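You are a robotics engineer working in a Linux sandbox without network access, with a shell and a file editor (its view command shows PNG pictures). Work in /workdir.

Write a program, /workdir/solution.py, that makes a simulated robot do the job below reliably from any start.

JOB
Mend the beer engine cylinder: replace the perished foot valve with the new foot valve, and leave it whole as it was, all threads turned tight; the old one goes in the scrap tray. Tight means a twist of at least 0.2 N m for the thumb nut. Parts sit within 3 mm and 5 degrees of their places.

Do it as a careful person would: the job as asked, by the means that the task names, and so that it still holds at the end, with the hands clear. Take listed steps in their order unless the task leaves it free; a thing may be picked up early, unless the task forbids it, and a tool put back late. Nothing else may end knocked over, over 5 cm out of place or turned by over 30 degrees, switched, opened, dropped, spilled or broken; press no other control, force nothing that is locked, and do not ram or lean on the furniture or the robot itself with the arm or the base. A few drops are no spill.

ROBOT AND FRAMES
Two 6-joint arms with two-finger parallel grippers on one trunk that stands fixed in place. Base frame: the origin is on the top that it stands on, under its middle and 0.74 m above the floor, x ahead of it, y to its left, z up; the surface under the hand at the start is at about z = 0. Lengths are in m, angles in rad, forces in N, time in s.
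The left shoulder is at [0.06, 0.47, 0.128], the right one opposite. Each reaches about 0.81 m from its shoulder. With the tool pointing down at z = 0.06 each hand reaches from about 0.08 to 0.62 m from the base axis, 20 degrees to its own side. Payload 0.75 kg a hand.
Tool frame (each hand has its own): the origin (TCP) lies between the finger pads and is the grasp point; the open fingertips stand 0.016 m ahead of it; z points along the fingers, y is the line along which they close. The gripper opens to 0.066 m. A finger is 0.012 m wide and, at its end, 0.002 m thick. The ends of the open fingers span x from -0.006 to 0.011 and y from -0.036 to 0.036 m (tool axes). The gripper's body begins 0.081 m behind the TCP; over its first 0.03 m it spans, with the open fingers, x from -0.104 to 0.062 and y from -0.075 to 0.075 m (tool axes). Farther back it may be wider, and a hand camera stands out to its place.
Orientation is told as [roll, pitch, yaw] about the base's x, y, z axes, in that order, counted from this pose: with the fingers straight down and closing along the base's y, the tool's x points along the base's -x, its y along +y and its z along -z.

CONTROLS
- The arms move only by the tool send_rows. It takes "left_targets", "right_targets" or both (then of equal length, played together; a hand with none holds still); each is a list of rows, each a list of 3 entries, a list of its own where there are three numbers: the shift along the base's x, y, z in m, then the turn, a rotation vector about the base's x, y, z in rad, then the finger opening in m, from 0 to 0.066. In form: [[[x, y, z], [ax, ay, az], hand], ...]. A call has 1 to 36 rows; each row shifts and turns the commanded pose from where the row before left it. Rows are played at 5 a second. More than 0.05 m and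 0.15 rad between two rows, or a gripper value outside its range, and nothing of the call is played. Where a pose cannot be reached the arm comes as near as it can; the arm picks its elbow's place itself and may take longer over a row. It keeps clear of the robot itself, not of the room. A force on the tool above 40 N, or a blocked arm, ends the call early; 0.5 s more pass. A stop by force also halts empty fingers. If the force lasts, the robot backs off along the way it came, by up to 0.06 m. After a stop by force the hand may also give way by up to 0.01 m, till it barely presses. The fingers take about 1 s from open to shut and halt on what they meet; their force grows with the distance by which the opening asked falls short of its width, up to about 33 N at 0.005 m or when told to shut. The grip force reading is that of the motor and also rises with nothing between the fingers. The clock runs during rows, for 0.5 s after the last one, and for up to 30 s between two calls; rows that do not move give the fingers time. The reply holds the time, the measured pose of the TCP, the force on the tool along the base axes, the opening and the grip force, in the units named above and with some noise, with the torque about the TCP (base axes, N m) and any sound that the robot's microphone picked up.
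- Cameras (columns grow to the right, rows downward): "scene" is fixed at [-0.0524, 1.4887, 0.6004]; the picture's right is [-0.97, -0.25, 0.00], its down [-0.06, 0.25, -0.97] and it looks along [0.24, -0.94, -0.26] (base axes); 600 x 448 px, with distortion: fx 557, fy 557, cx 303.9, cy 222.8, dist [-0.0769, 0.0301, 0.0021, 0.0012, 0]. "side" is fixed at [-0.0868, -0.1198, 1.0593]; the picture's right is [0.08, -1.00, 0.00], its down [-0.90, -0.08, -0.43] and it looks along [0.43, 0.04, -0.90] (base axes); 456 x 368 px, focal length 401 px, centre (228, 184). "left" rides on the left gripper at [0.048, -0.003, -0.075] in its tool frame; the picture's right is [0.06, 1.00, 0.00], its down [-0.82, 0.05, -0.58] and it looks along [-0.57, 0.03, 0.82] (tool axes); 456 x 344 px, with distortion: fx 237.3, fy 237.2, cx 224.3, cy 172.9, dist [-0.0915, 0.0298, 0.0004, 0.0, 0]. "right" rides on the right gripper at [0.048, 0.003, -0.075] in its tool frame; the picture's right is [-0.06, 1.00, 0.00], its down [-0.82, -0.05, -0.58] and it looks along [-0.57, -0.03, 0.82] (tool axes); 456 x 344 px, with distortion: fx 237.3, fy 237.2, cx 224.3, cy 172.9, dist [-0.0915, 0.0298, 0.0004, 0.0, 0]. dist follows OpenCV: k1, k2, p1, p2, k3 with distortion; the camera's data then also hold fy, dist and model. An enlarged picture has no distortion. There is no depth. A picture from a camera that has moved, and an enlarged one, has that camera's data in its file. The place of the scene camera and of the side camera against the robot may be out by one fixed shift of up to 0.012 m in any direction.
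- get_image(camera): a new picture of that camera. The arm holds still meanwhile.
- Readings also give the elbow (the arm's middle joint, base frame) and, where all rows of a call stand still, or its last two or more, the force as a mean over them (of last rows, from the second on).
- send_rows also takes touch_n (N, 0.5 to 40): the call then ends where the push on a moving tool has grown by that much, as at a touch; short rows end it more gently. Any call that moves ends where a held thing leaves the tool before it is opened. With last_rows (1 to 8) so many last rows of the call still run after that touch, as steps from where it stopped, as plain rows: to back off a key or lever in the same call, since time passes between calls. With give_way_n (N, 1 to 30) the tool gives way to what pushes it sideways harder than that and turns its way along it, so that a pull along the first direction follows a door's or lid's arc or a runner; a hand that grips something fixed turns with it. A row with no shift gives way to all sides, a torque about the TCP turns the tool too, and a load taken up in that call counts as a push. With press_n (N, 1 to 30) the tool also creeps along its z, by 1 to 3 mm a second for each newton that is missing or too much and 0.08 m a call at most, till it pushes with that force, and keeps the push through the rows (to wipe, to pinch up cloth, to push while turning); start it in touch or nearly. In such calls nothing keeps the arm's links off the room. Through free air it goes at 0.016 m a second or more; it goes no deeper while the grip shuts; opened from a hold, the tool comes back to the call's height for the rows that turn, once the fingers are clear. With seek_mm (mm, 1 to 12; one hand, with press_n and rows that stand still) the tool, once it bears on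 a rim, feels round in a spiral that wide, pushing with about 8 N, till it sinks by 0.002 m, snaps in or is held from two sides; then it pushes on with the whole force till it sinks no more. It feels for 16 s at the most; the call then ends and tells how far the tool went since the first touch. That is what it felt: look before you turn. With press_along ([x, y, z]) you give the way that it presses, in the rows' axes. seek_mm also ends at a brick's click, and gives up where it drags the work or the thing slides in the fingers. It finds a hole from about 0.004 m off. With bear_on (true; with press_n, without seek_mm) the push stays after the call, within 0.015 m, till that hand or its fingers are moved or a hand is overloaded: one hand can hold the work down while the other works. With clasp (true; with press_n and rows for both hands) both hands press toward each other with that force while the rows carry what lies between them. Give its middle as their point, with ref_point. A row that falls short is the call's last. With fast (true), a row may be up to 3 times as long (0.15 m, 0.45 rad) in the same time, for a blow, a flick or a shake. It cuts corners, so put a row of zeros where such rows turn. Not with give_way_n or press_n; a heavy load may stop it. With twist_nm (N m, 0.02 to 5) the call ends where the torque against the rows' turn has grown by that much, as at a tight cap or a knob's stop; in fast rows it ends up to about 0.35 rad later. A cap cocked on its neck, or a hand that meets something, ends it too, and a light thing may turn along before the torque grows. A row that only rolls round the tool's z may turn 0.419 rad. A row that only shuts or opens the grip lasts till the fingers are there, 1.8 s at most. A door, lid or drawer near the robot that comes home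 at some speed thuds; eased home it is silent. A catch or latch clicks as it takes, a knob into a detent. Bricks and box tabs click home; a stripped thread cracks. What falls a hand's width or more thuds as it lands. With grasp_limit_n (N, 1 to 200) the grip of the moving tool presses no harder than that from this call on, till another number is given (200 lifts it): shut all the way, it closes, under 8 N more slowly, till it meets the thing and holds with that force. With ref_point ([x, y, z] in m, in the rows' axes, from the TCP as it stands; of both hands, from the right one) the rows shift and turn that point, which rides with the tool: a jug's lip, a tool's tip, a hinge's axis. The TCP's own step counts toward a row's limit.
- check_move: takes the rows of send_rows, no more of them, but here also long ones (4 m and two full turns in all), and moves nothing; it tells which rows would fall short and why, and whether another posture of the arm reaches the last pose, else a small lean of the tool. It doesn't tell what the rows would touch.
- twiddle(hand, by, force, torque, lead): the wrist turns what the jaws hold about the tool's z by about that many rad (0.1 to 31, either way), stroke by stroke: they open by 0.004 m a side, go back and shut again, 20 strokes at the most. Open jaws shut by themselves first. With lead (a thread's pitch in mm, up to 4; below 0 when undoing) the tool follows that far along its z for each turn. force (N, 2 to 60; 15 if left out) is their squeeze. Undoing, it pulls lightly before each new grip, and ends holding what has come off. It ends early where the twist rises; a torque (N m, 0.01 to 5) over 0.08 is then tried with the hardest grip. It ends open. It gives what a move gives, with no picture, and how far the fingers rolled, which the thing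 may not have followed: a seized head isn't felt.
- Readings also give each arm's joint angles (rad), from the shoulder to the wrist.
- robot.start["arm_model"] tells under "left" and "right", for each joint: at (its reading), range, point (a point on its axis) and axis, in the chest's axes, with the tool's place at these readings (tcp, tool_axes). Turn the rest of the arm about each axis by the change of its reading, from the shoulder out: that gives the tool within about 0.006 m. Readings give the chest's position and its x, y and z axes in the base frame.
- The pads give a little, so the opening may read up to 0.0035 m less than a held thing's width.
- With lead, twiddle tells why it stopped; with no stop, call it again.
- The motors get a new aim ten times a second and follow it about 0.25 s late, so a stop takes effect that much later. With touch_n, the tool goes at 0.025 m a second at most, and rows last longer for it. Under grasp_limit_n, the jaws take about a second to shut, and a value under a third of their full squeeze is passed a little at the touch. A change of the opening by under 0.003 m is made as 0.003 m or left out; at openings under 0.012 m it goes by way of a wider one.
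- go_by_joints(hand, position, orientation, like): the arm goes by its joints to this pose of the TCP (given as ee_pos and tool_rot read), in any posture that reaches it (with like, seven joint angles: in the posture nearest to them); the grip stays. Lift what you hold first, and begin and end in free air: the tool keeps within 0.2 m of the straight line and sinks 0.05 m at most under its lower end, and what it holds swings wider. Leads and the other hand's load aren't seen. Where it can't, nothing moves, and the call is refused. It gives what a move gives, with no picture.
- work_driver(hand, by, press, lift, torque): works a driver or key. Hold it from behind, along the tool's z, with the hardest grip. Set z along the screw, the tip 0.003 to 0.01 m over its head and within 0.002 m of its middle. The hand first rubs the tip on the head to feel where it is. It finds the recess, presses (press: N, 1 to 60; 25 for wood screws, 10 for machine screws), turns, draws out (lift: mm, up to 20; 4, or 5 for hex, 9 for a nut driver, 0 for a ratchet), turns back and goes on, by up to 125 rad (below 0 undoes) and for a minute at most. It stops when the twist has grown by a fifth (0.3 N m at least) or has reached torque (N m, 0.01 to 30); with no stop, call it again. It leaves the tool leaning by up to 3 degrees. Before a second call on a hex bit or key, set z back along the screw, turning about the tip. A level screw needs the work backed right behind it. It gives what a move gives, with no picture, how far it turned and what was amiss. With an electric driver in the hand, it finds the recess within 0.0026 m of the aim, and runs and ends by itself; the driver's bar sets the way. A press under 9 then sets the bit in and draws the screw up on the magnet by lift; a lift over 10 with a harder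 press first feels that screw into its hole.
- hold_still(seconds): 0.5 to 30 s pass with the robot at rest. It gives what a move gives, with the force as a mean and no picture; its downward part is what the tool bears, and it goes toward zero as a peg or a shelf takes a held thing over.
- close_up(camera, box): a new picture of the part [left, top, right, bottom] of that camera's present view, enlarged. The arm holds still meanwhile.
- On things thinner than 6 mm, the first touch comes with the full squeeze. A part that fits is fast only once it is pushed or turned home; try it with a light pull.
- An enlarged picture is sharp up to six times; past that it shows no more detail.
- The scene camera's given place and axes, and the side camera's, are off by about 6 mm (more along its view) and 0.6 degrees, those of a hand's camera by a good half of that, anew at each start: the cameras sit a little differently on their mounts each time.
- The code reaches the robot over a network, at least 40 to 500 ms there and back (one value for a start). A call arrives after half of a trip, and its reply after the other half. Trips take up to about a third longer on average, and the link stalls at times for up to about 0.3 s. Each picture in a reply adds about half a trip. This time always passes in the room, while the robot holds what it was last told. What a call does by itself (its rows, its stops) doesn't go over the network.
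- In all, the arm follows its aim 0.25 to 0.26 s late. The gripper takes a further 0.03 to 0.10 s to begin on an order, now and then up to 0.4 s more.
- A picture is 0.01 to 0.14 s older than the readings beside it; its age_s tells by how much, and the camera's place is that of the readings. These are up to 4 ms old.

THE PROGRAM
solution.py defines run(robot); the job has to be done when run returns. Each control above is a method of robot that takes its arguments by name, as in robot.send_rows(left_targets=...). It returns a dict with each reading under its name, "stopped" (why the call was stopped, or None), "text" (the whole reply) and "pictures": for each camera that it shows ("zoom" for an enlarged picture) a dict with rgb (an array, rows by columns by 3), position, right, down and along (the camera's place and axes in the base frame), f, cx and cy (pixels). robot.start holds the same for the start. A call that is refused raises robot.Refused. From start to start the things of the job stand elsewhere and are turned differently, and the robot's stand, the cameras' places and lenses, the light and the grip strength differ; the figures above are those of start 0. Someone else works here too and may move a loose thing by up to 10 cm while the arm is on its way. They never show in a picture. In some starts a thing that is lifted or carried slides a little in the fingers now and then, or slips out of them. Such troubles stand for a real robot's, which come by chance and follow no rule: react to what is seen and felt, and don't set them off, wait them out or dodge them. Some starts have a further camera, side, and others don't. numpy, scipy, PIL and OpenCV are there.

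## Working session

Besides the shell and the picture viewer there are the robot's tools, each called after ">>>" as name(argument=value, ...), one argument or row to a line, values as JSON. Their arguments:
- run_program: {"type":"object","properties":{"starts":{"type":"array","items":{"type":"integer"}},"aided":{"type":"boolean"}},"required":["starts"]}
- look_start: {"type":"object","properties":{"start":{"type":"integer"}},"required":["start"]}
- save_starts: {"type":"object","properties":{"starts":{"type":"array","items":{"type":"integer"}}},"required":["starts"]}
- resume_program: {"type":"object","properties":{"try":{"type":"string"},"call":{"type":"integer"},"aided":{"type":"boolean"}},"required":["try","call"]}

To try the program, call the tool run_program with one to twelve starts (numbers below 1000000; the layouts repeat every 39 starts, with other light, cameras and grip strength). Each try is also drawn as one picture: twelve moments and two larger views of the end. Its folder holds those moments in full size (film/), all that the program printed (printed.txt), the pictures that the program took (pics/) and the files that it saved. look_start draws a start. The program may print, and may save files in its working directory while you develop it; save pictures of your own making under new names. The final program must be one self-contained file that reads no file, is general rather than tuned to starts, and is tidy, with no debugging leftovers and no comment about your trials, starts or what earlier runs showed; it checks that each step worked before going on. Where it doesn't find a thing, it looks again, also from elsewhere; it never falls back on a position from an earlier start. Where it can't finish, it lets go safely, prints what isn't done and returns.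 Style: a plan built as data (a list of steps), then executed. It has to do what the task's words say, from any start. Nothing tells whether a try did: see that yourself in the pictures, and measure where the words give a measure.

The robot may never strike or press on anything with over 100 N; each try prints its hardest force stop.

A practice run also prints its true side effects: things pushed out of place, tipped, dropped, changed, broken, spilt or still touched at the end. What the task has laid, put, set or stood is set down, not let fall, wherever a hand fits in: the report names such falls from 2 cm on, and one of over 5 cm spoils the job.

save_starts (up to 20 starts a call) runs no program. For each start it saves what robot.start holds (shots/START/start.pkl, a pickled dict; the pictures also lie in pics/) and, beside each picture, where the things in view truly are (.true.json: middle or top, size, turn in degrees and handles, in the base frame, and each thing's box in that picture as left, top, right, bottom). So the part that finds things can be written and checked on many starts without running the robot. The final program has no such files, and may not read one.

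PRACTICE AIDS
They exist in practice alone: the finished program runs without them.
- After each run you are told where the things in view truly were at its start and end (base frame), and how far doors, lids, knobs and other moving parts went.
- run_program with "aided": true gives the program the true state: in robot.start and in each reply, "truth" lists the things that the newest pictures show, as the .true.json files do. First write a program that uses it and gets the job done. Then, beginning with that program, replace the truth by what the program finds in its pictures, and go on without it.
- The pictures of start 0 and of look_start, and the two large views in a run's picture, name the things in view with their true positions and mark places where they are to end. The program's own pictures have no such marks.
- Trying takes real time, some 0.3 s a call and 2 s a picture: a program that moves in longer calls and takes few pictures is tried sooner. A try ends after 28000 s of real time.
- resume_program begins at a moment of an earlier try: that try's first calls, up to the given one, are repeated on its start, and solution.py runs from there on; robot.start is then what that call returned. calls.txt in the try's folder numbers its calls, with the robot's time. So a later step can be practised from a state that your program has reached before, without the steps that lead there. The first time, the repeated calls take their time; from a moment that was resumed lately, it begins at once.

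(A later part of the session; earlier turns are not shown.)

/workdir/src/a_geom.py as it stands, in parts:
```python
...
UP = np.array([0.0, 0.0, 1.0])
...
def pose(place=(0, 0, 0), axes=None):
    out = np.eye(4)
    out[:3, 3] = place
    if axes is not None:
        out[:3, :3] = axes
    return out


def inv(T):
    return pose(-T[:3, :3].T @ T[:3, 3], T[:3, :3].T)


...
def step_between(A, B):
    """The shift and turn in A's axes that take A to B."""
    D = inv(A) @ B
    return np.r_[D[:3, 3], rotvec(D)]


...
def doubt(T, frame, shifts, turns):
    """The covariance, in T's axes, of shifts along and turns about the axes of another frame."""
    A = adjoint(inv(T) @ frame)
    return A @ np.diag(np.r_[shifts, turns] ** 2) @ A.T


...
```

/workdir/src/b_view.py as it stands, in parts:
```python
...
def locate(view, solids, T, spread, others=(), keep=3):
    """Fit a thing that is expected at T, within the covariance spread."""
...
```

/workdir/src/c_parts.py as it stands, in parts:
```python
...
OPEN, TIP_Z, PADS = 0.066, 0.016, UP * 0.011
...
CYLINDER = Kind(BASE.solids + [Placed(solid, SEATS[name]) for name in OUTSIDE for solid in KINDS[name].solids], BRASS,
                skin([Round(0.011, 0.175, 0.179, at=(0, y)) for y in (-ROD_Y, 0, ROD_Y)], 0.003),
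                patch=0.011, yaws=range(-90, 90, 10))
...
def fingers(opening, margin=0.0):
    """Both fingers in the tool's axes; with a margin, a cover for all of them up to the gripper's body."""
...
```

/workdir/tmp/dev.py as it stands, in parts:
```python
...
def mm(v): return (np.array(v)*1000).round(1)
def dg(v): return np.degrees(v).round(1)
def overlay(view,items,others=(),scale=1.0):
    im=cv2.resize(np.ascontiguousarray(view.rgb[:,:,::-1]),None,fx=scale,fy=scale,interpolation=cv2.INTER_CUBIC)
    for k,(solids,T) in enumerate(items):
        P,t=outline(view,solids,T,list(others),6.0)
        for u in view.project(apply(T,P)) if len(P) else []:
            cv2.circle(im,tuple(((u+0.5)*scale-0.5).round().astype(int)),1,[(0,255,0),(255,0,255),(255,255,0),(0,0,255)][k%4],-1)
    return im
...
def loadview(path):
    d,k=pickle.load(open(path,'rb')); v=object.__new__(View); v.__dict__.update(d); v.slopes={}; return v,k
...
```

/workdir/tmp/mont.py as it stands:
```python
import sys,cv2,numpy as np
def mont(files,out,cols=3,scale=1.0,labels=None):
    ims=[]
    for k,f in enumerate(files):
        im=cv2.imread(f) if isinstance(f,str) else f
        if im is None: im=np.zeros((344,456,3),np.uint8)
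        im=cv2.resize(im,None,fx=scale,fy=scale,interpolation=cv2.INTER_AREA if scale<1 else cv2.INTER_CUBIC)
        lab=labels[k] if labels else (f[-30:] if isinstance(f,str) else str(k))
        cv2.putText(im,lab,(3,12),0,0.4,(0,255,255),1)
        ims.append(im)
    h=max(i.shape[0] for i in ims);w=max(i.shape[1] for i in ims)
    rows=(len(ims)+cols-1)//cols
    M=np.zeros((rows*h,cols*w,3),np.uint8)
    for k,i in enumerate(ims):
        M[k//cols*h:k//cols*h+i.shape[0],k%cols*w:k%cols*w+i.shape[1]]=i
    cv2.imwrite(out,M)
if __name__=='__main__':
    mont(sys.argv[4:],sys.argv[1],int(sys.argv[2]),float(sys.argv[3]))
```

```bash
cd /workdir && cat tmp/ev.sh; awk '/^STEP 13/,0' runs/065_start417/log.txt | cut -c1-200 | head -150
```

```text
# ev.sh RUN FROMPATTERN [N]: events without the weak fits
sed -n "/$2/,\$p" runs/$1/log.txt | grep -v 'glance\|_rack\|lowered\|bears\|^      \[\|via\|STOP' | awk '!/\] share/ || substr($3,6)+0>0.43' | uniq | sed -e 's/ d \[[^]]*\] \[[^]]*\]//' -e 's/ F \[.*//' -e 's/  */ /g' | cut -c1-${4:-130} | head -${3:-40}
STEP 13 put back the cover t=692 call 558 cpu 88
   choose room 0.028 clutter 0.00 yaw -59.6 lean [ 0. -0.] at [  1.4 191.5  24.4]
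   choose room 0.028 clutter 0.00 yaw -59.6 lean [ 0. -0.] at [  1.4 191.5  24.4]
  [128_cover] share 0.89/0.87 n 293 d [-1.3  2.7  0.5] [0.8 0.6 0.1] at [ -0.9 196.    1.9] tilt 1.1 yaw 30.5
   grip at t=702 off [ 0.  -0.1 -1. ] [ 0.3 -0.1 -0.1] F [-0.7, -0.5, -0.6] Tz -0.05 o 66.1 q5 -0.66
   shut on cover: 57.7
   choose room 0.028 clutter 0.00 yaw -90.2 lean [ 0.  -0.5] at [ -0.1  -2.7 171.1]
  [129_held] share 0.85/0.81 n 281 d [ 0.1 -0.   1.9] [ 0.3 -0.2 -0.1] at [ 2.8 -0.1 24. ] tilt 179.2 yaw 89.7
      [0.85 0.83 0.82 0.79]
  [130_held] share 0.85/0.82 n 282 d [-0.  0.  0.] [ 0. -0. -0.] at [ 2.8 -0.1 24. ] tilt 179.2 yaw 89.7
      [0.85 0.83 0.82 0.41]
  [131_sight] share 0.00/0.00 n 0 d [0. 0. 0.] [0. 0. 0.] 
   gate 0.212 try 0 t=712 off [-0.3  0.2  0. ] [ 0.3 -0.5 -0. ] F [4.2, -3.3, 0.1] Tz -0.03 o 57.7 q5 -0.79
     in? t=714 off [-1.5 -0.9 -3.9] [ 0.  -0.1 -0. ] F [2.3, -2.7, -0.3] Tz 0.03 o 57.7 q5 -0.79
     in? t=714 off [ 0.1  0.2 -8. ] [0.1 0.  0.1] F [2.3, -2.0, 0.3] Tz 0.04 o 57.7 q5 -0.79
   gate 0.171 try 0 t=722 off [-0.3 -0.1  0. ] [ 0.4  0.1 -0.2] F [-1.6, 0.9, -1.5] Tz -0.01 o 57.7 q5 -0.79
     in? t=723 off [-0.3 -0.4 -1.7] [-0.1 -0.4 -0.1] F [3.4, -5.0, 4.8] Tz -0.08 o 57.7 q5 -0.79
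     in? t=724 off [-0.3 -0.3 -1.6] [-0.3 -0.5 -0.2] F [1.6, -1.1, 9.3] Tz -0.11 o 57.7 q5 -0.79
   gate 0.171 try 1 t=730 off [-0.2  0.7 -1.3] [0.4 0.4 0.1] F [-1.0, 1.9, -3.3] Tz 0.0 o 57.7 q5 -0.79
     in? t=731 off [ 1.5 -1.2 -1.7] [-0.3 -0.2  0.1] F [2.4, -3.0, 4.4] Tz -0.03 o 57.7 q5 -0.79
     in? t=732 off [ 1.6 -1.3 -1.7] [-0.8 -0.7  0. ] F [2.7, -2.8, 6.3] Tz 0.0 o 57.7 q5 -0.79
  [132_held] share 0.82/0.77 n 281 d [ 0.2 -0.   0.1] [ 0.1  1.  -0.1] at [ 3.  -0.1 24.1] tilt 178.8 yaw 89.6
      [0.82 0.81 0.79 0.42]
  [133_sight] share 0.00/0.00 n 0 d [0. 0. 0.] [0. 0. 0.] 
   gate 0.171 try 2 t=740 off [ 0.9  1.  -1.2] [ 0.2 -0.3  0.5] F [3.4, -3.4, -0.6] Tz -0.03 o 57.7 q5 -0.79
     in? t=741 off [ 0.7  1.  -1.7] [-0.2 -0.5  0.3] F [2.6, -2.3, 5.8] Tz 0.06 o 57.7 q5 -0.80
     in? t=742 off [ 0.7  0.9 -1.5] [-0.3 -0.4  0.3] F [0.0, 1.2, 6.5] Tz 0.05 o 57.7 q5 -0.80
   gate 0.171 try 3 t=746 off [0.3 0.1 1.1] [ 0.3  0.  -0.1] F [-0.2, -0.5, -1.9] Tz 0.03 o 57.7 q5 -0.80
     in? t=747 off [ 0.3  0.6 -1.9] [-0.2 -0.1 -0.2] F [3.6, -4.4, 0.2] Tz 0.04 o 57.7 q5 -0.80
     in? t=748 off [ 0.7  0.7 -1.7] [-0.4 -0.5  0.1] F [1.9, -2.9, 6.8] Tz -0.05 o 57.7 q5 -0.80
   gate 0.171 try 4 t=751 off [-0.3  0.3 -0. ] [-0.   0.   0.1] F [2.5, -1.9, -0.9] Tz 0.04 o 57.7 q5 -0.80
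     in? t=752 off [ 0.1  0.1 -1.2] [-0.1 -0.1  0.1] F [-0.2, 0.8, 3.9] Tz 0.01 o 57.7 q5 -0.80
     in? t=753 off [ 0.2  0.1 -1.5] [-0.3 -0.3  0.1] F [-0.6, 0.2, 11.9] Tz 0.03 o 57.7 q5 -0.80
     in? t=754 off [ 0.3  0.2 -1.4] [-0.5 -0.5 -0. ] F [0.7, -1.0, 14.4] Tz 0.08 o 57.7 q5 -0.80
     in? t=754 off [ 0.3  0.  -1.3] [-0.3 -0.5 -0. ] F [-2.5, 3.7, 10.9] Tz 0.01 o 57.7 q5 -0.80
   gate 0.171 try 5 t=762 off [-1.8 -1.  -0.9] [ 0.1  0.4 -0.2] F [0.8, 0.0, -2.5] Tz 0.03 o 57.7 q5 -0.80
     in? t=763 off [-1.3 -0.4 -1.6] [-0.3 -0.2 -0.2] F [2.2, -4.3, 2.7] Tz 0.05 o 57.7 q5 -0.80
     in? t=764 off [-1.3 -0.3 -1.7] [-0.3 -0.4 -0.2] F [0.8, -2.2, 8.6] Tz -0.03 o 57.7 q5 -0.80
   gate 0.171 try 6 t=765 off [ 0.3  0.  -1.4] [0.2 0.2 0.1] F [-3.8, 3.0, -2.6] Tz -0.03 o 57.7 q5 -0.80
     in? t=766 off [ 0.8 -0.2 -1.8] [-0.2 -0.3  0.1] F [1.6, -4.0, 6.5] Tz -0.02 o 57.7 q5 -0.80
     in? t=767 off [ 0.8 -0.1 -1.6] [-0.4 -0.5  0.1] F [0.4, -3.3, 13.2] Tz 0.0 o 57.7 q5 -0.80
   gate 0.171 try 7 t=769 off [ 0.1  0.3 -1.2] [-0.1  0.3  0.1] F [-2.3, 2.5, -3.8] Tz 0.04 o 57.7 q5 -0.80
     in? t=770 off [ 1.  -0.4 -1.7] [-0.4 -0.4  0.1] F [1.5, -3.8, 8.9] Tz 0.06 o 57.7 q5 -0.80
     in? t=771 off [ 1.  -0.3 -1.5] [-0.4 -0.5  0.1] F [1.3, -1.4, 15.3] Tz -0.01 o 57.7 q5 -0.80
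  [134_held] share 0.82/0.77 n 284 d [-0.1  0.  -0.1] [-0.1  0.  -0. ] at [ 2.9 -0.1 23.9] tilt 178.8 yaw 89.6
      [0.82 0.8  0.78 0.43]
  [135_sight] share 0.00/0.00 n 0 d [0. 0. 0.] [0. 0. 0.] 
   gate 0.171 try 8 t=778 off [-0.6 -0.7 -1.9] [0.3 0.2 0.1] F [2.0, -3.3, 0.6] Tz -0.01 o 57.7 q5 -0.79
     in? t=779 off [-0.4 -1.2 -6. ] [-0.2 -0.1  0.2] F [3.2, -5.2, -0.1] Tz 0.03 o 57.7 q5 -0.79
   gate 0.155 try 0 t=787 off [-0.3 -2.4  0.1] [ 0.1 -0.8 -0.2] F [7.3, -25.4, 4.9] Tz -0.07 o 57.7 q5 -0.79
     in? t=788 off [-0.4 -2.6 -0.4] [ 0.2 -0.8 -0.3] F [12.0, -30.0, 9.8] Tz 0.14 o 57.7 q5 -0.80
     in? t=789 off [-0.5 -2.5 -0.6] [-0.  -0.5 -0.5] F [11.9, -30.6, 12.8] Tz 0.09 o 57.7 q5 -0.80
   STOP stopped in row 3 (left hand): the force on the tool passed its limit at 40 N (the readings are from after the stop); the commanded pose is now the measured one
TROUBLE the arm was stopped (stopped in row 3 (left hand): the force on the tool passed its limit at 40 N (the readings are from after the stop); the commanded pose is now the measured one) t 790.1 ca
  [136_glance]
   choose room 0.028 clutter 0.00 yaw -75.4 lean [-0.6 -1. ] at [-263.6   21.5   24. ]
  [137_held] share 0.85/0.83 n 270 d [0.6 0.1 6.5] [-0.6  0.7 -0.2] at [ 3.5 -0.  30.4] tilt 178.5 yaw 89.4
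      [0.85 0.84 0.83 0.81]
   lowered t=801 off [0.6 0.7 1.4] [0.  0.1 0.1] F [-0.6, 2.7, 9.4] Tz 0.09 o 57.7 q5 0.05
   bears t=801 off [0.7 0.4 1.4] [0.  0.1 0.1] F [-0.5, 4.6, 13.6] Tz 0.11 o 57.7 q5 0.05
  [138_cover] share 0.88/0.85 n 294 d [-0.2 -0.7  0.5] [ 1.5  0.3 -0. ] at [-263.5   23.7    1.9] tilt 1.5 yaw 15.1
   choose room 0.028 clutter 0.00 yaw -74.9 lean [ 0. -0.] at [-263.    21.8   24.9]
   choose room 0.028 clutter 0.00 yaw -74.9 lean [ 0. -0.] at [-263.    21.8   24.9]
  [139_cover] share 0.85/0.84 n 298 d [ 0.2 -0.1  0.4] [1.5 0.3 0. ] at [-263.3   23.6    2.3] tilt 1.5 yaw 15.1
   grip at t=811 off [ 0.8  0.2 -1.4] [-0.1 -0.5 -0.3] F [1.2, -1.0, -0.3] Tz 0.08 o 66.1 q5 0.06
   shut on cover: 57.7
   STOP stopped in row 2 (left hand): the held thing left the tool; the commanded pose is now the measured one
TROUBLE the arm was stopped (stopped in row 2 (left hand): the held thing left the tool; the commanded pose is now the measured one) t 814.4 call 698 at [-262.3   21.1   69.2] ['seat:1945', 'fetch:187
   DROPPED cover [-262.9   23.6   47.7]
   find cover
  [140_cover] share 0.86/0.84 n 239 d [ 2.1  3.9 26.5] [-38.9 175.4   1.2] at [-260.8   27.5   26.5] tilt 179.1 yaw -155.0
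  [141_cover] share 0.80/0.74 n 303 d [-2.4  0.9 -5. ] [0.6 1.  0. ] at [-263.7   30.6   25.7] tilt 178.4 yaw -155.0
  [142_glance]
  [143_glance]
  [144_rack] share 0.71/0.63 n 163 d [-2.1  0.7 -0. ] [-0.   0.  24.9] at [-249.    22.4   -0. ] tilt 0.0 yaw 24.9
  [145_glance]
   choose room 0.001 clutter 0.00 yaw -65.0 lean [17.7  8.4] at [-263.8   25.6   34.2]
   choose room 0.001 clutter 0.00 yaw -65.0 lean [17.7  8.4] at [-263.8   25.6   34.2]
  [146_cover] share 0.30/0.16 n 128 d [-5.3  1.1 -2.2] [15.7  1.   3.9] at [-271.7   32.4   28.6] tilt 162.8 yaw -151.9
   find cover
  [147_cover] share 0.42/0.29 n 179 d [ 2.6 28.6 23.2] [-21.   88.   20.2] at [-263.8   59.8   23.2] tilt 89.9 yaw -51.3
  [148_cover] share 0.85/0.83 n 265 d [  9.9 -20.8   8.5] [ 1.5 -0.1 26.2] at [-228.8   89.9    8.5] tilt 1.5 yaw 26.2
  [149_glance]
  [150_cover] share 0.82/0.73 n 377 d [-3.4  1.5 -3.7] [ 0.4  0.6 -0.1] at [-232.1   91.4    4.8] tilt 2.0 yaw 26.1
   choose room 0.028 clutter 0.00 yaw -63.9 lean [1.9 0.8] at [-230.3   87.5   42.7]
  [151_cover] share 0.84/0.84 n 263 d [ 3.8 -3.7 -0.8] [-0.4  0.1  0. ] at [-228.3   87.7    4. ] tilt 1.7 yaw -153.9
   grip at t=892 off [-0.1 -0.4 -0.4] [0.1 0.1 0. ] F [0.5, -1.8, 0.4] Tz 0.02 o 42.9 q5 0.05
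   shut on cover: 23.5
   choose room 0.028 clutter 0.00 yaw -30.0 lean [0.2 0.4] at [-93.7 182.7  37.6]
  [152_held] share 0.86/0.85 n 184 d [0.6 0.2 1.1] [-0.3 -0.1 -0.1] at [ 3.   0.3 38.8] tilt 179.4 yaw -90.2
      [0.86 0.84 0.77 0.46]
   lowered t=900 off [ 1.5 -2.   2.7] [-0.2 -0.2  0. ] F [-3.6, -0.8, 13.1] Tz 0.06 o 23.5 q5 -0.01
   bears t=901 off [ 1.5 -2.   2.7] [-0.2 -0.2  0. ] F [-3.9, 0.2, 15.3] Tz 0.16 o 23.5 q5 -0.01
  [153_cover] share 0.86/0.85 n 275 d [2.5 5.6 0.8] [1.2 1.4 0.1] at [-91.9 187.5   3.5] tilt 1.6 yaw -119.8
   choose room 0.028 clutter 0.00 yaw -29.8 lean [ 0. -0.] at [-90.2 186.5  26.5]
   choose room 0.028 clutter 0.00 yaw -29.8 lean [ 0. -0.] at [-90.2 186.5  26.5]
  [154_cover] share 0.87/0.86 n 294 d [0.2 0.2 0.4] [ 1.1  1.1 -0. ] at [-91.7 187.7   3.9] tilt 1.6 yaw 60.2
   grip at t=909 off [ 0.   0.6 -0.3] [-0.   0.1  0.2] F [0.4, 0.9, 1.4] Tz 0.0 o 66.1 q5 -0.00
   shut on cover: 57.7
   choose room 0.028 clutter 0.00 yaw -89.8 lean [ 0.4 -0.2] at [ -0.   -1.  170.5]
  [155_held] share 0.82/0.78 n 282 d [ 0.2 -0.   2.1] [-0.1  0.  -0.2] at [ 1.1 -0.  23.6] tilt 179.6 yaw 90.1
      [0.82 0.8  0.78 0.74]
  [156_held] share 0.85/0.82 n 281 d [-0.  0.  0.] [ 0.3  0.  -0. ] at [ 1.1 -0.  23.7] tilt 179.6 yaw 90.1
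      [0.85 0.83 0.81 0.74]
  [157_sight] share 0.00/0.00 n 0 d [0. 0. 0.] [0. 0. 0.] 
   gate 0.212 try 0 t=919 off [-0.   0.2 -0.4] [ 0.1 -0.1 -0. ] F [4.0, -3.8, -0.4] Tz -0.02 o 57.7 q5 -0.79
     in? t=920 off [-0.7  0.3 -3.8] [ 0.  -0.1 -0. ] F [3.2, -3.7, -0.4] Tz -0.03 o 57.7 q5 -0.79
     in? t=921 off [-0.2 -0.5 -6.4] [-0.1 -0.2  0.2] F [2.3, -2.2, 0.0] Tz -0.06 o 57.7 q5 -0.79
   gate 0.171 try 0 t=925 off [-0.2 -0.1  1. ] [-0.2 -0.2 -0.1] F [0.5, -0.9, -1.0] Tz 0.01 o 57.7 q5 -0.79
     in? t=926 off [-0.4 -0.6 -1. ] [-0.3 -0.2  0.4] F [0.7, -1.2, -0.1] Tz -0.01 o 57.7 q5 -0.79
     in? t=926 off [-0.2 -0.3 -1.2] [-0.3 -0.2 -0.1] F [-0.3, -1.8, 3.2] Tz 0.11 o 57.7 q5 -0.79
     in? t=927 off [-0.1 -0.5 -1.6] [-0.5 -0.5 -0.3] F [0.6, -3.0, 11.5] Tz 0.13 o 57.7 q5 -0.80
     in? t=928 off [ 0.2 -0.8 -1.6] [-0.3 -0.3 -0. ] F [-4.5, 3.6, 6.2] Tz -0.09 o 57.7 q5 -0.79
   gate 0.171 try 1 t=933 off [ 0.2  0.2 -0.2] [-0.4  0.5 -0.2] F [-0.5, 1.2, -4.1] Tz 0.01 o 57.7 q5 -0.80
     in? t=934 off [ 1.3 -0.1 -1.4] [-0.5 -0.3 -0.1] F [2.9, -4.0, 4.0] Tz -0.05 o 57.7 q5 -0.80
     in? t=935 off [ 1.2  0.6 -1.6] [-0.3 -0.4  0.4] F [1.0, -1.7, 5.8] Tz -0.08 o 57.7 q5 -0.79
     in? t=936 off [ 1.1  0.7 -1.6] [-0.3 -0.5  0.4] F [0.9, 0.4, 10.2] Tz 0.15 o 57.7 q5 -0.79
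  [158_held] share 0.82/0.78 n 281 d [ 0.1 -0.  -0.1] [ 0.1  0.5 -0.1] at [ 1.2 -0.  23.6] tilt 179.6 yaw 89.9
      [0.82 0.81 0.79 0.32]
  [159_sight] share 0.00/0.00 n 0 d [0. 0. 0.] [0. 0. 0.] 
   gate 0.171 try 2 t=943 off [-0.1 -0.6  1.5] [-0.1 -0.1  0.1] F [-2.8, 3.6, -2.2] Tz 0.05 o 57.7 q5 -0.79
     in? t=944 off [ 0.3 -0.9 -1.6] [-0.3 -0.2 -0. ] F [3.3, -2.8, 5.4] Tz 0.08 o 57.7 q5 -0.80
     in? t=945 off [ 0.2 -1.  -1.6] [-0.6 -0.5 -0.3] F [0.6, -3.5, 9.1] Tz 0.18 o 57.7 q5 -0.80
   gate 0.171 try 3 t=952 off [-0.9 -0.6 -0.1] [-0.4  0.4  0. ] F [0.0, 1.3, -3.4] Tz 0.0 o 57.7 q5 -0.80
     in? t=953 off [ 0.1  0.4 -1.8] [ 0.  -0.1  0.1] F [2.7, -2.5, 2.9] Tz -0.03 o 57.7 q5 -0.79
     in? t=954 off [ 0.2  0.4 -1.7] [-0.2 -0.5  0. ] F [1.4, -2.2, 8.8] Tz -0.02 o 57.7 q5 -0.79
   gate 0.171 try 4 t=957 off [ 0.3 -0.  -1.2] [ 0.2 -0.1  0.1] F [0.2, 0.6, -1.4] Tz 0.05 o 57.7 q5 -0.79
     in? t=958 off [-0.4  0.5 -1.6] [-0.2 -0.2 -0.3] F [3.3, -5.6, 5.3] Tz 0.0 o 57.7 q5 -0.80
     in? t=959 off [-0.4  0.6 -1.5] [-0.2 -0.3 -0.3] F [0.4, -0.7, 12.5] Tz -0.09 o 57.7 q5 -0.80
   gate 0.171 try 5 t=966 off [-0.7 -0.6  0. ] [ 0.1 -0.1  0. ] F [-1.4, 1.9, -2.3] Tz 0.04 o 57.7 q5 -0.79
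     in? t=967 off [-0.3  0.2 -1.6] [-0.2  0.2  0.2] F [3.1, -4.8, -0.2] Tz 0.04 o 57.7 q5 -0.79
     in? t=968 off [-0.4  0.1 -1.6] [-0.4 -0.1 -0.1] F [-1.4, -0.7, 6.1] Tz 0.1 o 57.7 q5 -0.80
   gate 0.171 try 6 t=974 off [-0.3 -0.8  0. ] [ 0.   0.4 -0. ] F [-0.9, 1.4, -2.5] Tz 0.0 o 57.7 q5 -0.80
     in? t=975 off [-0.4  0.6 -1.9] [ 0.1  0.1 -0.3] F [2.9, -4.7, 3.8] Tz 0.03 o 57.7 q5 -0.80
     in? t=976 off [-0.5  0.9 -1.7] [-0.  -0.5 -0.4] F [2.4, -3.9, 7.6] Tz -0.1 o 57.7 q5 -0.80
   gate 0.171 try 7 t=983 off [ 0.2  0.7 -1.5] [0.4 0.7 0.2] F [-2.2, 3.1, -0.9] Tz 0.04 o 57.7 q5 -0.80
     in? t=984 off [ 0.1  0.7 -1.7] [-0.4 -0.4 -0. ] F [4.3, -4.3, 7.9] Tz 0.03 o 57.7 q5 -0.80
     in? t=985 off [ 0.1  0.6 -1.5] [-0.4 -0.4 -0.1] F [-1.3, 5.1, 6.7] Tz -0.06 o 57.7 q5 -0.80
  [160_held] share 0.82/0.77 n 284 d [-0.   0.  -0.1] [-0.   0.2 -0.1] at [ 1.1  0.  23.5] tilt 179.5 yaw 89.8
      [0.82 0.8  0.78 0.46]
  [161_sight] share 0.00/0.00 n 0 d [0. 0. 0.] [0. 0. 0.] 
   gate 0.171 try 8 t=993 off [1.1 0.1 1.7] [ 0.4 -0.5  0.2] F [-2.1, 1.5, -3.8] Tz 0.01 o 57.7 q5 -0.79
     in? t=994 off [-0.8 -0.  -1.8] [ 0.2  0.1 -0.3] F [0.9, -2.1, 4.6] Tz 0.06 o 57.7 q5 -0.80
     in? t=995 off [-0.5 -0.1 -1.7] [-0.5 -0.4 -0.2] F [1.8, -3.1, 8.0] Tz -0.06 o 57.7 q5 -0.80
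   gate 0.171 try 9 t=1001 off [ 0.3 -0.2 -1.3] [0.3 0.1 0.2] F [-2.2, 4.1, -3.1] Tz -0.02 o 57.7 q5 -0.80
     in? t=1002 off [ 0.6 -0.5 -1.6] [-0.3 -0.3  0.3] F [4.0, -4.8, 4.9] Tz 0.0 o 57.7 q5 -0.80
     in? t=1003 off [ 0.4 -0.6 -1.4] [-0.6 -0.3  0.1] F [0.2, -1.8, 10.3] Tz 0.22 o 57.7 q5 -0.80
   gate 0.171 try 10 t=1007 off [ 0.  -0.1 -0.3] [ 0.2 -0.2 -0. ] F [0.0, 1.3, -2.8] Tz -0.01 o 57.7 q5 -0.80
     in? t=1008 off [ 1.4 -1.6 -0.1] [-0.1 -0.5  0.2] F [1.2, -2.1, 0.0] Tz -0.02 o 57.7 q5 -0.79
     in? t=1009 off [ 1.  -1.2 -1.8] [-0.4 -0.5  0.2] F [3.0, -4.8, 6.5] Tz -0.02 o 57.7 q5 -0.79
```

View /workdir/runs/065_start417/film.png

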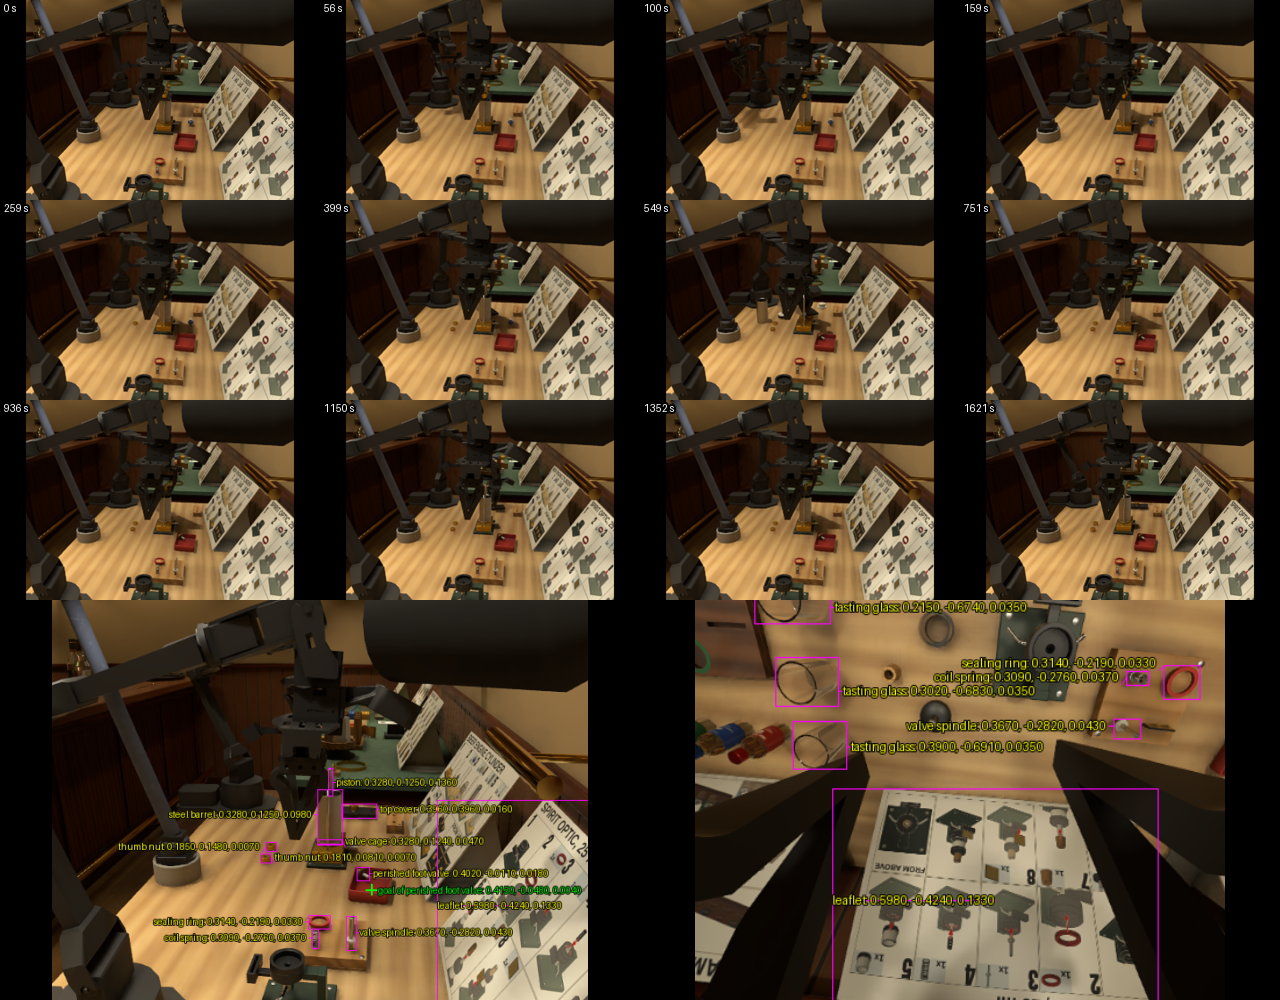

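```bash
cd /workdir && grep -n 'STEP\|_sight\|TROUBLE' runs/065_start417/log.txt | cut -c1-150 | head -90
```

```text
1:STEP 0 find the things t=0 call 0 cpu 0
2:  [001_sight] share 0.51/0.46 n 403 d [ 53.2  70.3 -20.5] [ 1.9 -1.9 12.1] 
3:  [002_sight] share 0.52/0.46 n 641 d [3.4 3.5 1.8] [0.7 0.1 0.2] 
4:  [003_sight] share 0.39/0.32 n 692 d [ 1.2 -1.7  0.9] [ 0.7  0.6 -0. ] 
5:  [004_sight] share 0.71/0.66 n 604 d [ 9.2 -5.2  4.1] [-1.6 -0.   0.5] 
6:  [005_sight] share 0.51/0.41 n 717 d [ 1.7  0.  -0.8] [0.7 0.1 0.1] 
7:  [006_sight] share 0.41/0.31 n 487 d [ 2.6  0.8 -0.5] [ 0.   0.3 -0.1] 
8:  [007_sight] share 0.43/0.29 n 564 d [-0.1  0.6 -0.8] [ 0.   0.1 -0.2] 
68:STEP 1 stand the new valve upright t=118 call 59 cpu 63
70:STEP 2 take off the left nut t=118 call 59 cpu 63
72:  [067_sight] share 0.51/0.46 n 586 d [ 1.3 -1.2  0.5] [-0.3 -0.7  0.3] 
105:STEP 3 take off the right nut t=240 call 146 cpu 67
107:  [072_sight] share 0.88/0.82 n 128 d [-0.6 -0.1 -0.8] [0.5 0.2 0.3] 
135:STEP 4 take off the cover t=359 call 227 cpu 71
141:  [078_sight] share 0.00/0.00 n 0 d [0. 0. 0.] [0. 0. 0.] 
151:STEP 5 take out the piston t=390 call 256 cpu 73
156:  [083_sight] share 0.64/0.62 n 126 d [ 0.2 -2.   0.3] [0.1 0.  0.2] 
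166:STEP 6 take off the barrel t=417 call 280 cpu 74
172:  [089_sight] share 0.73/0.69 n 130 d [ 0.5 -0.4  1.4] [-0.4  0.1 -0. ] 
182:STEP 7 take out the valve cage t=451 call 313 cpu 76
187:  [094_sight] share 0.69/0.63 n 370 d [ 0.5 -0.7  0.7] [-0.2 -0.1 -0.1] 
198:STEP 8 put the perished valve in the scrap tray t=484 call 341 cpu 78
203:  [099_sight] share 0.67/0.62 n 359 d [ 0.1 -0.2  0.3] [-0.2  0.  -0.1] 
216:STEP 9 fit the new valve t=524 call 380 cpu 80
227:  [107_sight] share 0.59/0.46 n 220 d [ 1.7 -0.   0. ] [-0.   0.1 -0.1] 
240:  [108_sight] share 0.67/0.61 n 363 d [ 0.2 -0.4  0.6] [-0.1 -0.1 -0. ] 
242:STEP 10 put back the valve cage t=571 call 430 cpu 82
253:  [113_sight] share 0.66/0.51 n 210 d [0.9 0.2 0.3] [-0.1  0.1 -0.1] 
263:  [114_sight] share 0.67/0.60 n 365 d [ 0.3 -0.5  0.2] [-0.1 -0.1 -0. ] 
265:STEP 11 put back the barrel t=623 call 486 cpu 85
276:  [119_sight] share 0.70/0.43 n 125 d [-0.1 -0.3  0.5] [-0.4 -0.   0. ] 
282:  [120_sight] share 0.80/0.61 n 130 d [-0.2 -0.5  0.8] [-0.2 -0.  -0. ] 
284:STEP 12 put back the piston t=659 call 523 cpu 87
295:  [125_sight] share 0.72/0.70 n 128 d [-0.2 -0.8  0.6] [-0.  -0.1 -0.1] 
304:  [126_sight] share 0.74/0.72 n 140 d [-0.3 -1.   1.1] [-0.1 -0.1 -0. ] 
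306:STEP 13 put back the cover t=692 call 558 cpu 88
317:  [131_sight] share 0.00/0.00 n 0 d [0. 0. 0.] [0. 0. 0.] 
329:  [133_sight] share 0.00/0.00 n 0 d [0. 0. 0.] [0. 0. 0.] 
352:  [135_sight] share 0.00/0.00 n 0 d [0. 0. 0.] [0. 0. 0.] 
359:TROUBLE the arm was stopped (stopped in row 3 (left hand): the force on the tool passed its limit at 40 N (the readings are from after the stop); 
373:TROUBLE the arm was stopped (stopped in row 2 (left hand): the held thing left the tool; the commanded pose is now the measured one) t 814.4 call 
410:  [157_sight] share 0.00/0.00 n 0 d [0. 0. 0.] [0. 0. 0.] 
425:  [159_sight] share 0.00/0.00 n 0 d [0. 0. 0.] [0. 0. 0.] 
446:  [161_sight] share 0.00/0.00 n 0 d [0. 0. 0.] [0. 0. 0.] 
469:  [163_sight] share 0.00/0.00 n 0 d [0. 0. 0.] [0. 0. 0.] 
484:TROUBLE the arm was stopped (stopped in row 3 (left hand): the force on the tool passed its limit at 40 N (the readings are from after the stop); 
500:TROUBLE the arm was stopped (stopped in row 10 (left hand): the held thing left the tool; the commanded pose is now the measured one) t 1096.3 cal
526:TROUBLE the arm was stopped (stopped in row 15 (left hand): the held thing left the tool; the commanded pose is now the measured one) t 1163.7 cal
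582:  [200_sight] share 0.00/0.00 n 0 d [0. 0. 0.] [0. 0. 0.] 
595:  [202_sight] share 0.00/0.00 n 0 d [0. 0. 0.] [0. 0. 0.] 
623:  [204_sight] share 0.00/0.00 n 0 d [0. 0. 0.] [0. 0. 0.] 
634:TROUBLE the hand does not get to its place t 1431.1 call 1249 at [ -2.6   5.2 206.5] ['seat:1954', 'enter:1930', 'settle:1025']
652:  [211_sight] share 0.00/0.00 n 0 d [0. 0. 0.] [0. 0. 0.] 
668:  [213_sight] share 0.00/0.00 n 0 d [0. 0. 0.] [0. 0. 0.] 
683:TROUBLE the arm was stopped (stopped in row 1 (left hand): the force on the tool passed its limit at 44 N (the readings are from after the stop); 
701:  [220_sight] share 0.00/0.00 n 0 d [0. 0. 0.] [0. 0. 0.] 
713:  [222_sight] share 0.00/0.00 n 0 d [0. 0. 0.] [0. 0. 0.] 
729:TROUBLE the arm was stopped (stopped in row 1 (left hand): the force on the tool passed its limit at 40 N (the readings are from after the stop); 
```

```bash
cd /workdir && awk '/^STEP 11/,/^STEP 13/' runs/065_start417/log.txt | cut -c1-170; grep 'gate 0.155' runs/065_start417/log.txt | cut -c1-150 | head -20
```

```text
STEP 11 put back the barrel t=623 call 486 cpu 85
   choose room 0.028 clutter 0.00 yaw -105.1 lean [ 0. -0.] at [-220.1   31.4  106. ]
   choose room 0.028 clutter 0.00 yaw -105.1 lean [ 0. -0.] at [-220.1   31.4  106. ]
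  [116_barrel] share 0.67/0.61 n 246 d [0.3 1.  0.1] [ 1.  -0.1  0. ] at [-219.3   34.4    4.1] tilt 1.0 yaw -15.1
   grip at t=634 off [-0.1 -0.3  0.1] [-0.3  0.1  0.1] F [-0.3, -0.7, 1.5] Tz 0.05 o 66.1 q5 -0.61
   shut on barrel: 55.7
   choose room 0.028 clutter 0.00 yaw -89.8 lean [-0.   0.2] at [  0.   -1.6 141. ]
  [117_held] share 0.64/0.61 n 202 d [-0.7 -0.   1.2] [ 0.  -0.3  0. ] at [  0.8   0.3 102.2] tilt 179.7 yaw 90.2
      [0.6  0.63 0.33 0.32]
  [118_held] share 0.67/0.65 n 204 d [ 0.1 -0.1  0.1] [0.1 0.1 0. ] at [  0.9   0.1 102.3] tilt 179.8 yaw 90.2
      [0.67 0.56 0.34 0.29]
  [119_sight] share 0.70/0.43 n 125 d [-0.1 -0.3  0.5] [-0.4 -0.   0. ] 
   gate 0.045 try 0 t=652 off [ 0.3 -0.7 -0.3] [ 0.1  0.1 -0.1] F [-1.1, 3.1, -3.8] Tz 0.0 o 55.7 q5 -0.79
     in? t=653 off [-0.1 -0.  -5.7] [ 0.1  0.1 -0. ] F [1.9, -3.1, -3.6] Tz -0.03 o 55.7 q5 -0.79
   lowered t=654 off [-0.1  0.3 -0.2] [ 0.1  0.1 -0. ] F [2.8, -2.6, -3.5] Tz 0.01 o 55.7 q5 -0.79
   lowered t=655 off [-0.2  0.3 -0.9] [ 0.1  0.1 -0. ] F [2.4, -3.1, 0.2] Tz 0.0 o 55.7 q5 -0.79
   bears t=656 off [-0.3  0.3 -0.9] [ 0.1  0.  -0. ] F [2.4, -3.0, 1.3] Tz -0.02 o 55.7 q5 -0.79
  [120_sight] share 0.80/0.61 n 130 d [-0.2 -0.5  0.8] [-0.2 -0.  -0. ] 
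  [121_barrel] share 0.64/0.59 n 247 d [0.1 0.3 0.3] [ 0.7  0.2 -0. ] at [-0.2  0.8 39.4] tilt 0.8 yaw -0.0
STEP 12 put back the piston t=659 call 523 cpu 87
   choose room 0.028 clutter 0.00 yaw -90.1 lean [-5.  0.] at [-128.3   94.5  126.5]
   choose room 0.028 clutter 0.00 yaw -90.1 lean [-5.  0.] at [-128.3   94.5  126.5]
  [122_piston] share 0.74/0.71 n 248 d [ 0.7  1.6 -0.5] [ 0.4 -0.   0. ] at [-127.6   96.7    3.9] tilt 0.4 yaw -0.1
   grip at t=665 off [-0.5  0.2 -0.3] [0.2 0.1 0.1] F [0.3, -0.4, 2.1] Tz 0.04 o 39.7 q5 -0.79
   shut on piston: 9.0
   choose room 0.028 clutter 0.00 yaw -90.0 lean [-4.9  0.2] at [  0.   -0.9 181.6]
  [123_held] share 0.66/0.64 n 178 d [-0.7  0.3  0.1] [-0.1 -0.2  0. ] at [ 10.5   0.7 121.2] tilt 175.3 yaw 90.0
      [0.66 0.64 0.58 0.5 ]
  [124_held] share 0.73/0.70 n 178 d [-0.  -0.1  0.1] [ 0. -0. -0.] at [ 10.5   0.6 121.2] tilt 175.3 yaw 90.0
      [0.73 0.67 0.62 0.52]
  [125_sight] share 0.72/0.70 n 128 d [-0.2 -0.8  0.6] [-0.  -0.1 -0.1] 
   gate 0.155 try 0 t=680 off [-0.1 -1.4 -1.8] [-0.2 -0.1  0.1] F [3.4, -3.2, 1.0] Tz 0.01 o 9.0 q5 -0.81
     in? t=681 off [-0.2 -1.3 -5.8] [0. 0. 0.] F [2.7, -3.8, 1.0] Tz 0.05 o 9.0 q5 -0.81
   lowered t=684 off [-1.2  1.1  5.4] [-0.2 -0.2 -0.1] F [0.2, -0.2, 0.1] Tz -0.04 o 9.0 q5 -0.83
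   lowered t=685 off [-1.   0.8  3.9] [-0.2 -0.3 -0.1] F [0.7, 0.7, -0.1] Tz -0.02 o 9.0 q5 -0.83
   lowered t=686 off [-0.8  0.9  2.8] [-0.3 -0.3 -0.1] F [0.2, 0.0, 0.6] Tz -0.03 o 9.0 q5 -0.83
   lowered t=687 off [-0.8  0.9  2. ] [-0.3 -0.3  0. ] F [0.4, 0.5, 1.5] Tz -0.02 o 9.0 q5 -0.83
   lowered t=688 off [-1.   0.9  1. ] [-0.3 -0.3  0. ] F [0.6, -0.2, 0.3] Tz -0.04 o 9.0 q5 -0.83
   bears t=688 off [-1.   1.2  0.4] [-0.3 -0.3  0. ] F [0.8, 0.5, -1.0] Tz -0.02 o 9.0 q5 -0.83
  [126_sight] share 0.74/0.72 n 140 d [-0.3 -1.   1.1] [-0.1 -0.1 -0. ] 
  [127_piston] share 0.72/0.54 n 96 d [ 0.5 -1.  -1.7] [0.4 0.3 0. ] at [ 0.2 -0.3 58.7] tilt 0.1 yaw 0.0
STEP 13 put back the cover t=692 call 558 cpu 88
   gate 0.155 try 0 t=680 off [-0.1 -1.4 -1.8] [-0.2 -0.1  0.1] F [3.4, -3.2, 1.0] Tz 0.01 o 9.0 q5 -0.81
   gate 0.155 try 0 t=787 off [-0.3 -2.4  0.1] [ 0.1 -0.8 -0.2] F [7.3, -25.4, 4.9] Tz -0.07 o 57.7 q5 -0.79
   gate 0.155 try 0 t=1063 off [-0.5 -2.5  1.4] [-0.4 -0.3  0. ] F [10.1, -25.7, 13.9] Tz 0.18 o 57.7 q5 -0.80
   gate 0.155 try 0 t=1516 off [-0.7 -2.9  1.4] [ 0.3 -0.3 -0.1] F [3.6, -21.2, 1.6] Tz -0.03 o 57.7 q5 -0.79
   gate 0.155 try 0 t=1597 off [-0.5 -2.6  1.1] [ 0.2 -1.1 -0.1] F [3.5, -23.2, 3.2] Tz 0.15 o 57.7 q5 -0.79
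```

```bash
cd /workdir && python3 tmp/mont.py tmp/m.png 3 0.55 runs/065_start417/00[1-7]_sight.jpg runs/065_start417/067_sight.jpg runs/065_start417/126_sight.jpg; for d in runs/065_*; do echo $d $(grep '_sight' $d/log.txt | head -7 | awk '{print $3}'); done
```

```text
runs/065_start415 0.77/0.74 0.72/0.70 0.70/0.70 0.69/0.67 0.72/0.68 0.72/0.66 0.95/0.88
runs/065_start416 0.75/0.74 0.77/0.75 0.77/0.75 0.69/0.65 0.74/0.71 0.70/0.69 0.81/0.70
runs/065_start417 0.51/0.46 0.52/0.46 0.39/0.32 0.71/0.66 0.51/0.41 0.41/0.31 0.43/0.29
runs/065_start418 0.73/0.71 0.71/0.70 0.67/0.66 0.67/0.64 0.70/0.68 0.72/0.66 0.84/0.78
runs/065_start419 0.66/0.64 0.67/0.65 0.65/0.62 0.65/0.63 0.64/0.63 0.69/0.62 0.77/0.63
runs/065_start420 0.82/0.80 0.74/0.72 0.74/0.72 0.73/0.71 0.77/0.76 0.75/0.72 0.99/0.89
runs/065_start421 0.70/0.68 0.69/0.68 0.67/0.66 0.67/0.65 0.72/0.70 0.71/0.65 0.83/0.72
runs/065_start422 0.72/0.69 0.72/0.70 0.69/0.67 0.65/0.63 0.70/0.67 0.69/0.66 0.80/0.78
runs/065_start423 0.66/0.63 0.66/0.63 0.64/0.64 0.61/0.56 0.66/0.63 0.68/0.61 0.81/0.74
runs/065_start424 0.74/0.71 0.77/0.74 0.76/0.73 0.74/0.73 0.79/0.75 0.75/0.71 0.80/0.72
runs/065_start425 0.31/0.17 0.76/0.73 0.80/0.77 0.76/0.74 0.75/0.73 0.80/0.75 0.71/0.67
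runs/065_start426 0.73/0.69 0.75/0.73 0.72/0.70 0.70/0.69 0.73/0.70 0.73/0.68 0.82/0.78
```

View /workdir/tmp/m.png

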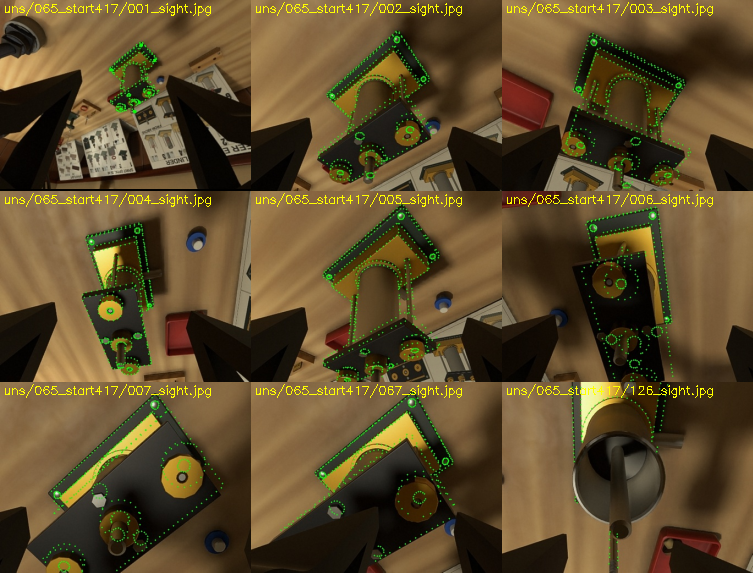

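```bash
cd /workdir && cat tmp/lib.sh; cat > tmp/t70.py <<'EOF'
import glob
v,k=loadview('runs/065_start417/001_sight.pkl')
print(k.keys())
T0,T=k['T0'],k['T']
ims=[]
def crop(T):
    im=overlay(v,[(CYLINDER.solids,T)],scale=4.0); return im[260:860,750:1250]
ims=[crop(T0),crop(T)]
cur=T
for i in range(3):
    spread=doubt(cur,cur@pose(UP*0.1),[0.01]*3,[0.05,0.05,0.1])
    f=locate(v,CYLINDER.solids,cur,spread,[(fingers(OPEN,0.0007),inv(k['mount']))])
    print(f.share,f.least,mm(step_between(cur,f.T)[:3]),dg(step_between(cur,f.T)[3:])); cur=f.T
ims.append(crop(cur))
cv2.imwrite('tmp/m.png',np.hstack(ims))
EOF
sh tmp/lib.sh tmp/t70.py; ls runs | wc -l
```

```text
( cat src/*.py | grep -v '#F$'; cat tmp/dev.py; echo "import sys; sys.path.insert(0,'/workdir/tmp'); LOG[0]=sys.stdout; DEV['pics']=False; from mont import mont"; cat $1 ) > tmp/_lib$$.py; f=tmp/_lib$$.py; shift; python3 $f "$@"; rm $f
dict_keys(['T0', 'T', 'camera', 'things', 'opening', 'mount', 'held', 'hold', 'wood', 'tool'])
0.7131142148466008 0.6972271921598224 [ 0.4  0.8 -1.5] [2.6 0.4 1.1]
0.7135738738687301 0.697665262026507 [ 0.1 -0.  -0.2] [0.1 0.  0. ]
0.7137700890458075 0.6979491460348839 [ 0. -0. -0.] [0. 0. 0.]
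34
```

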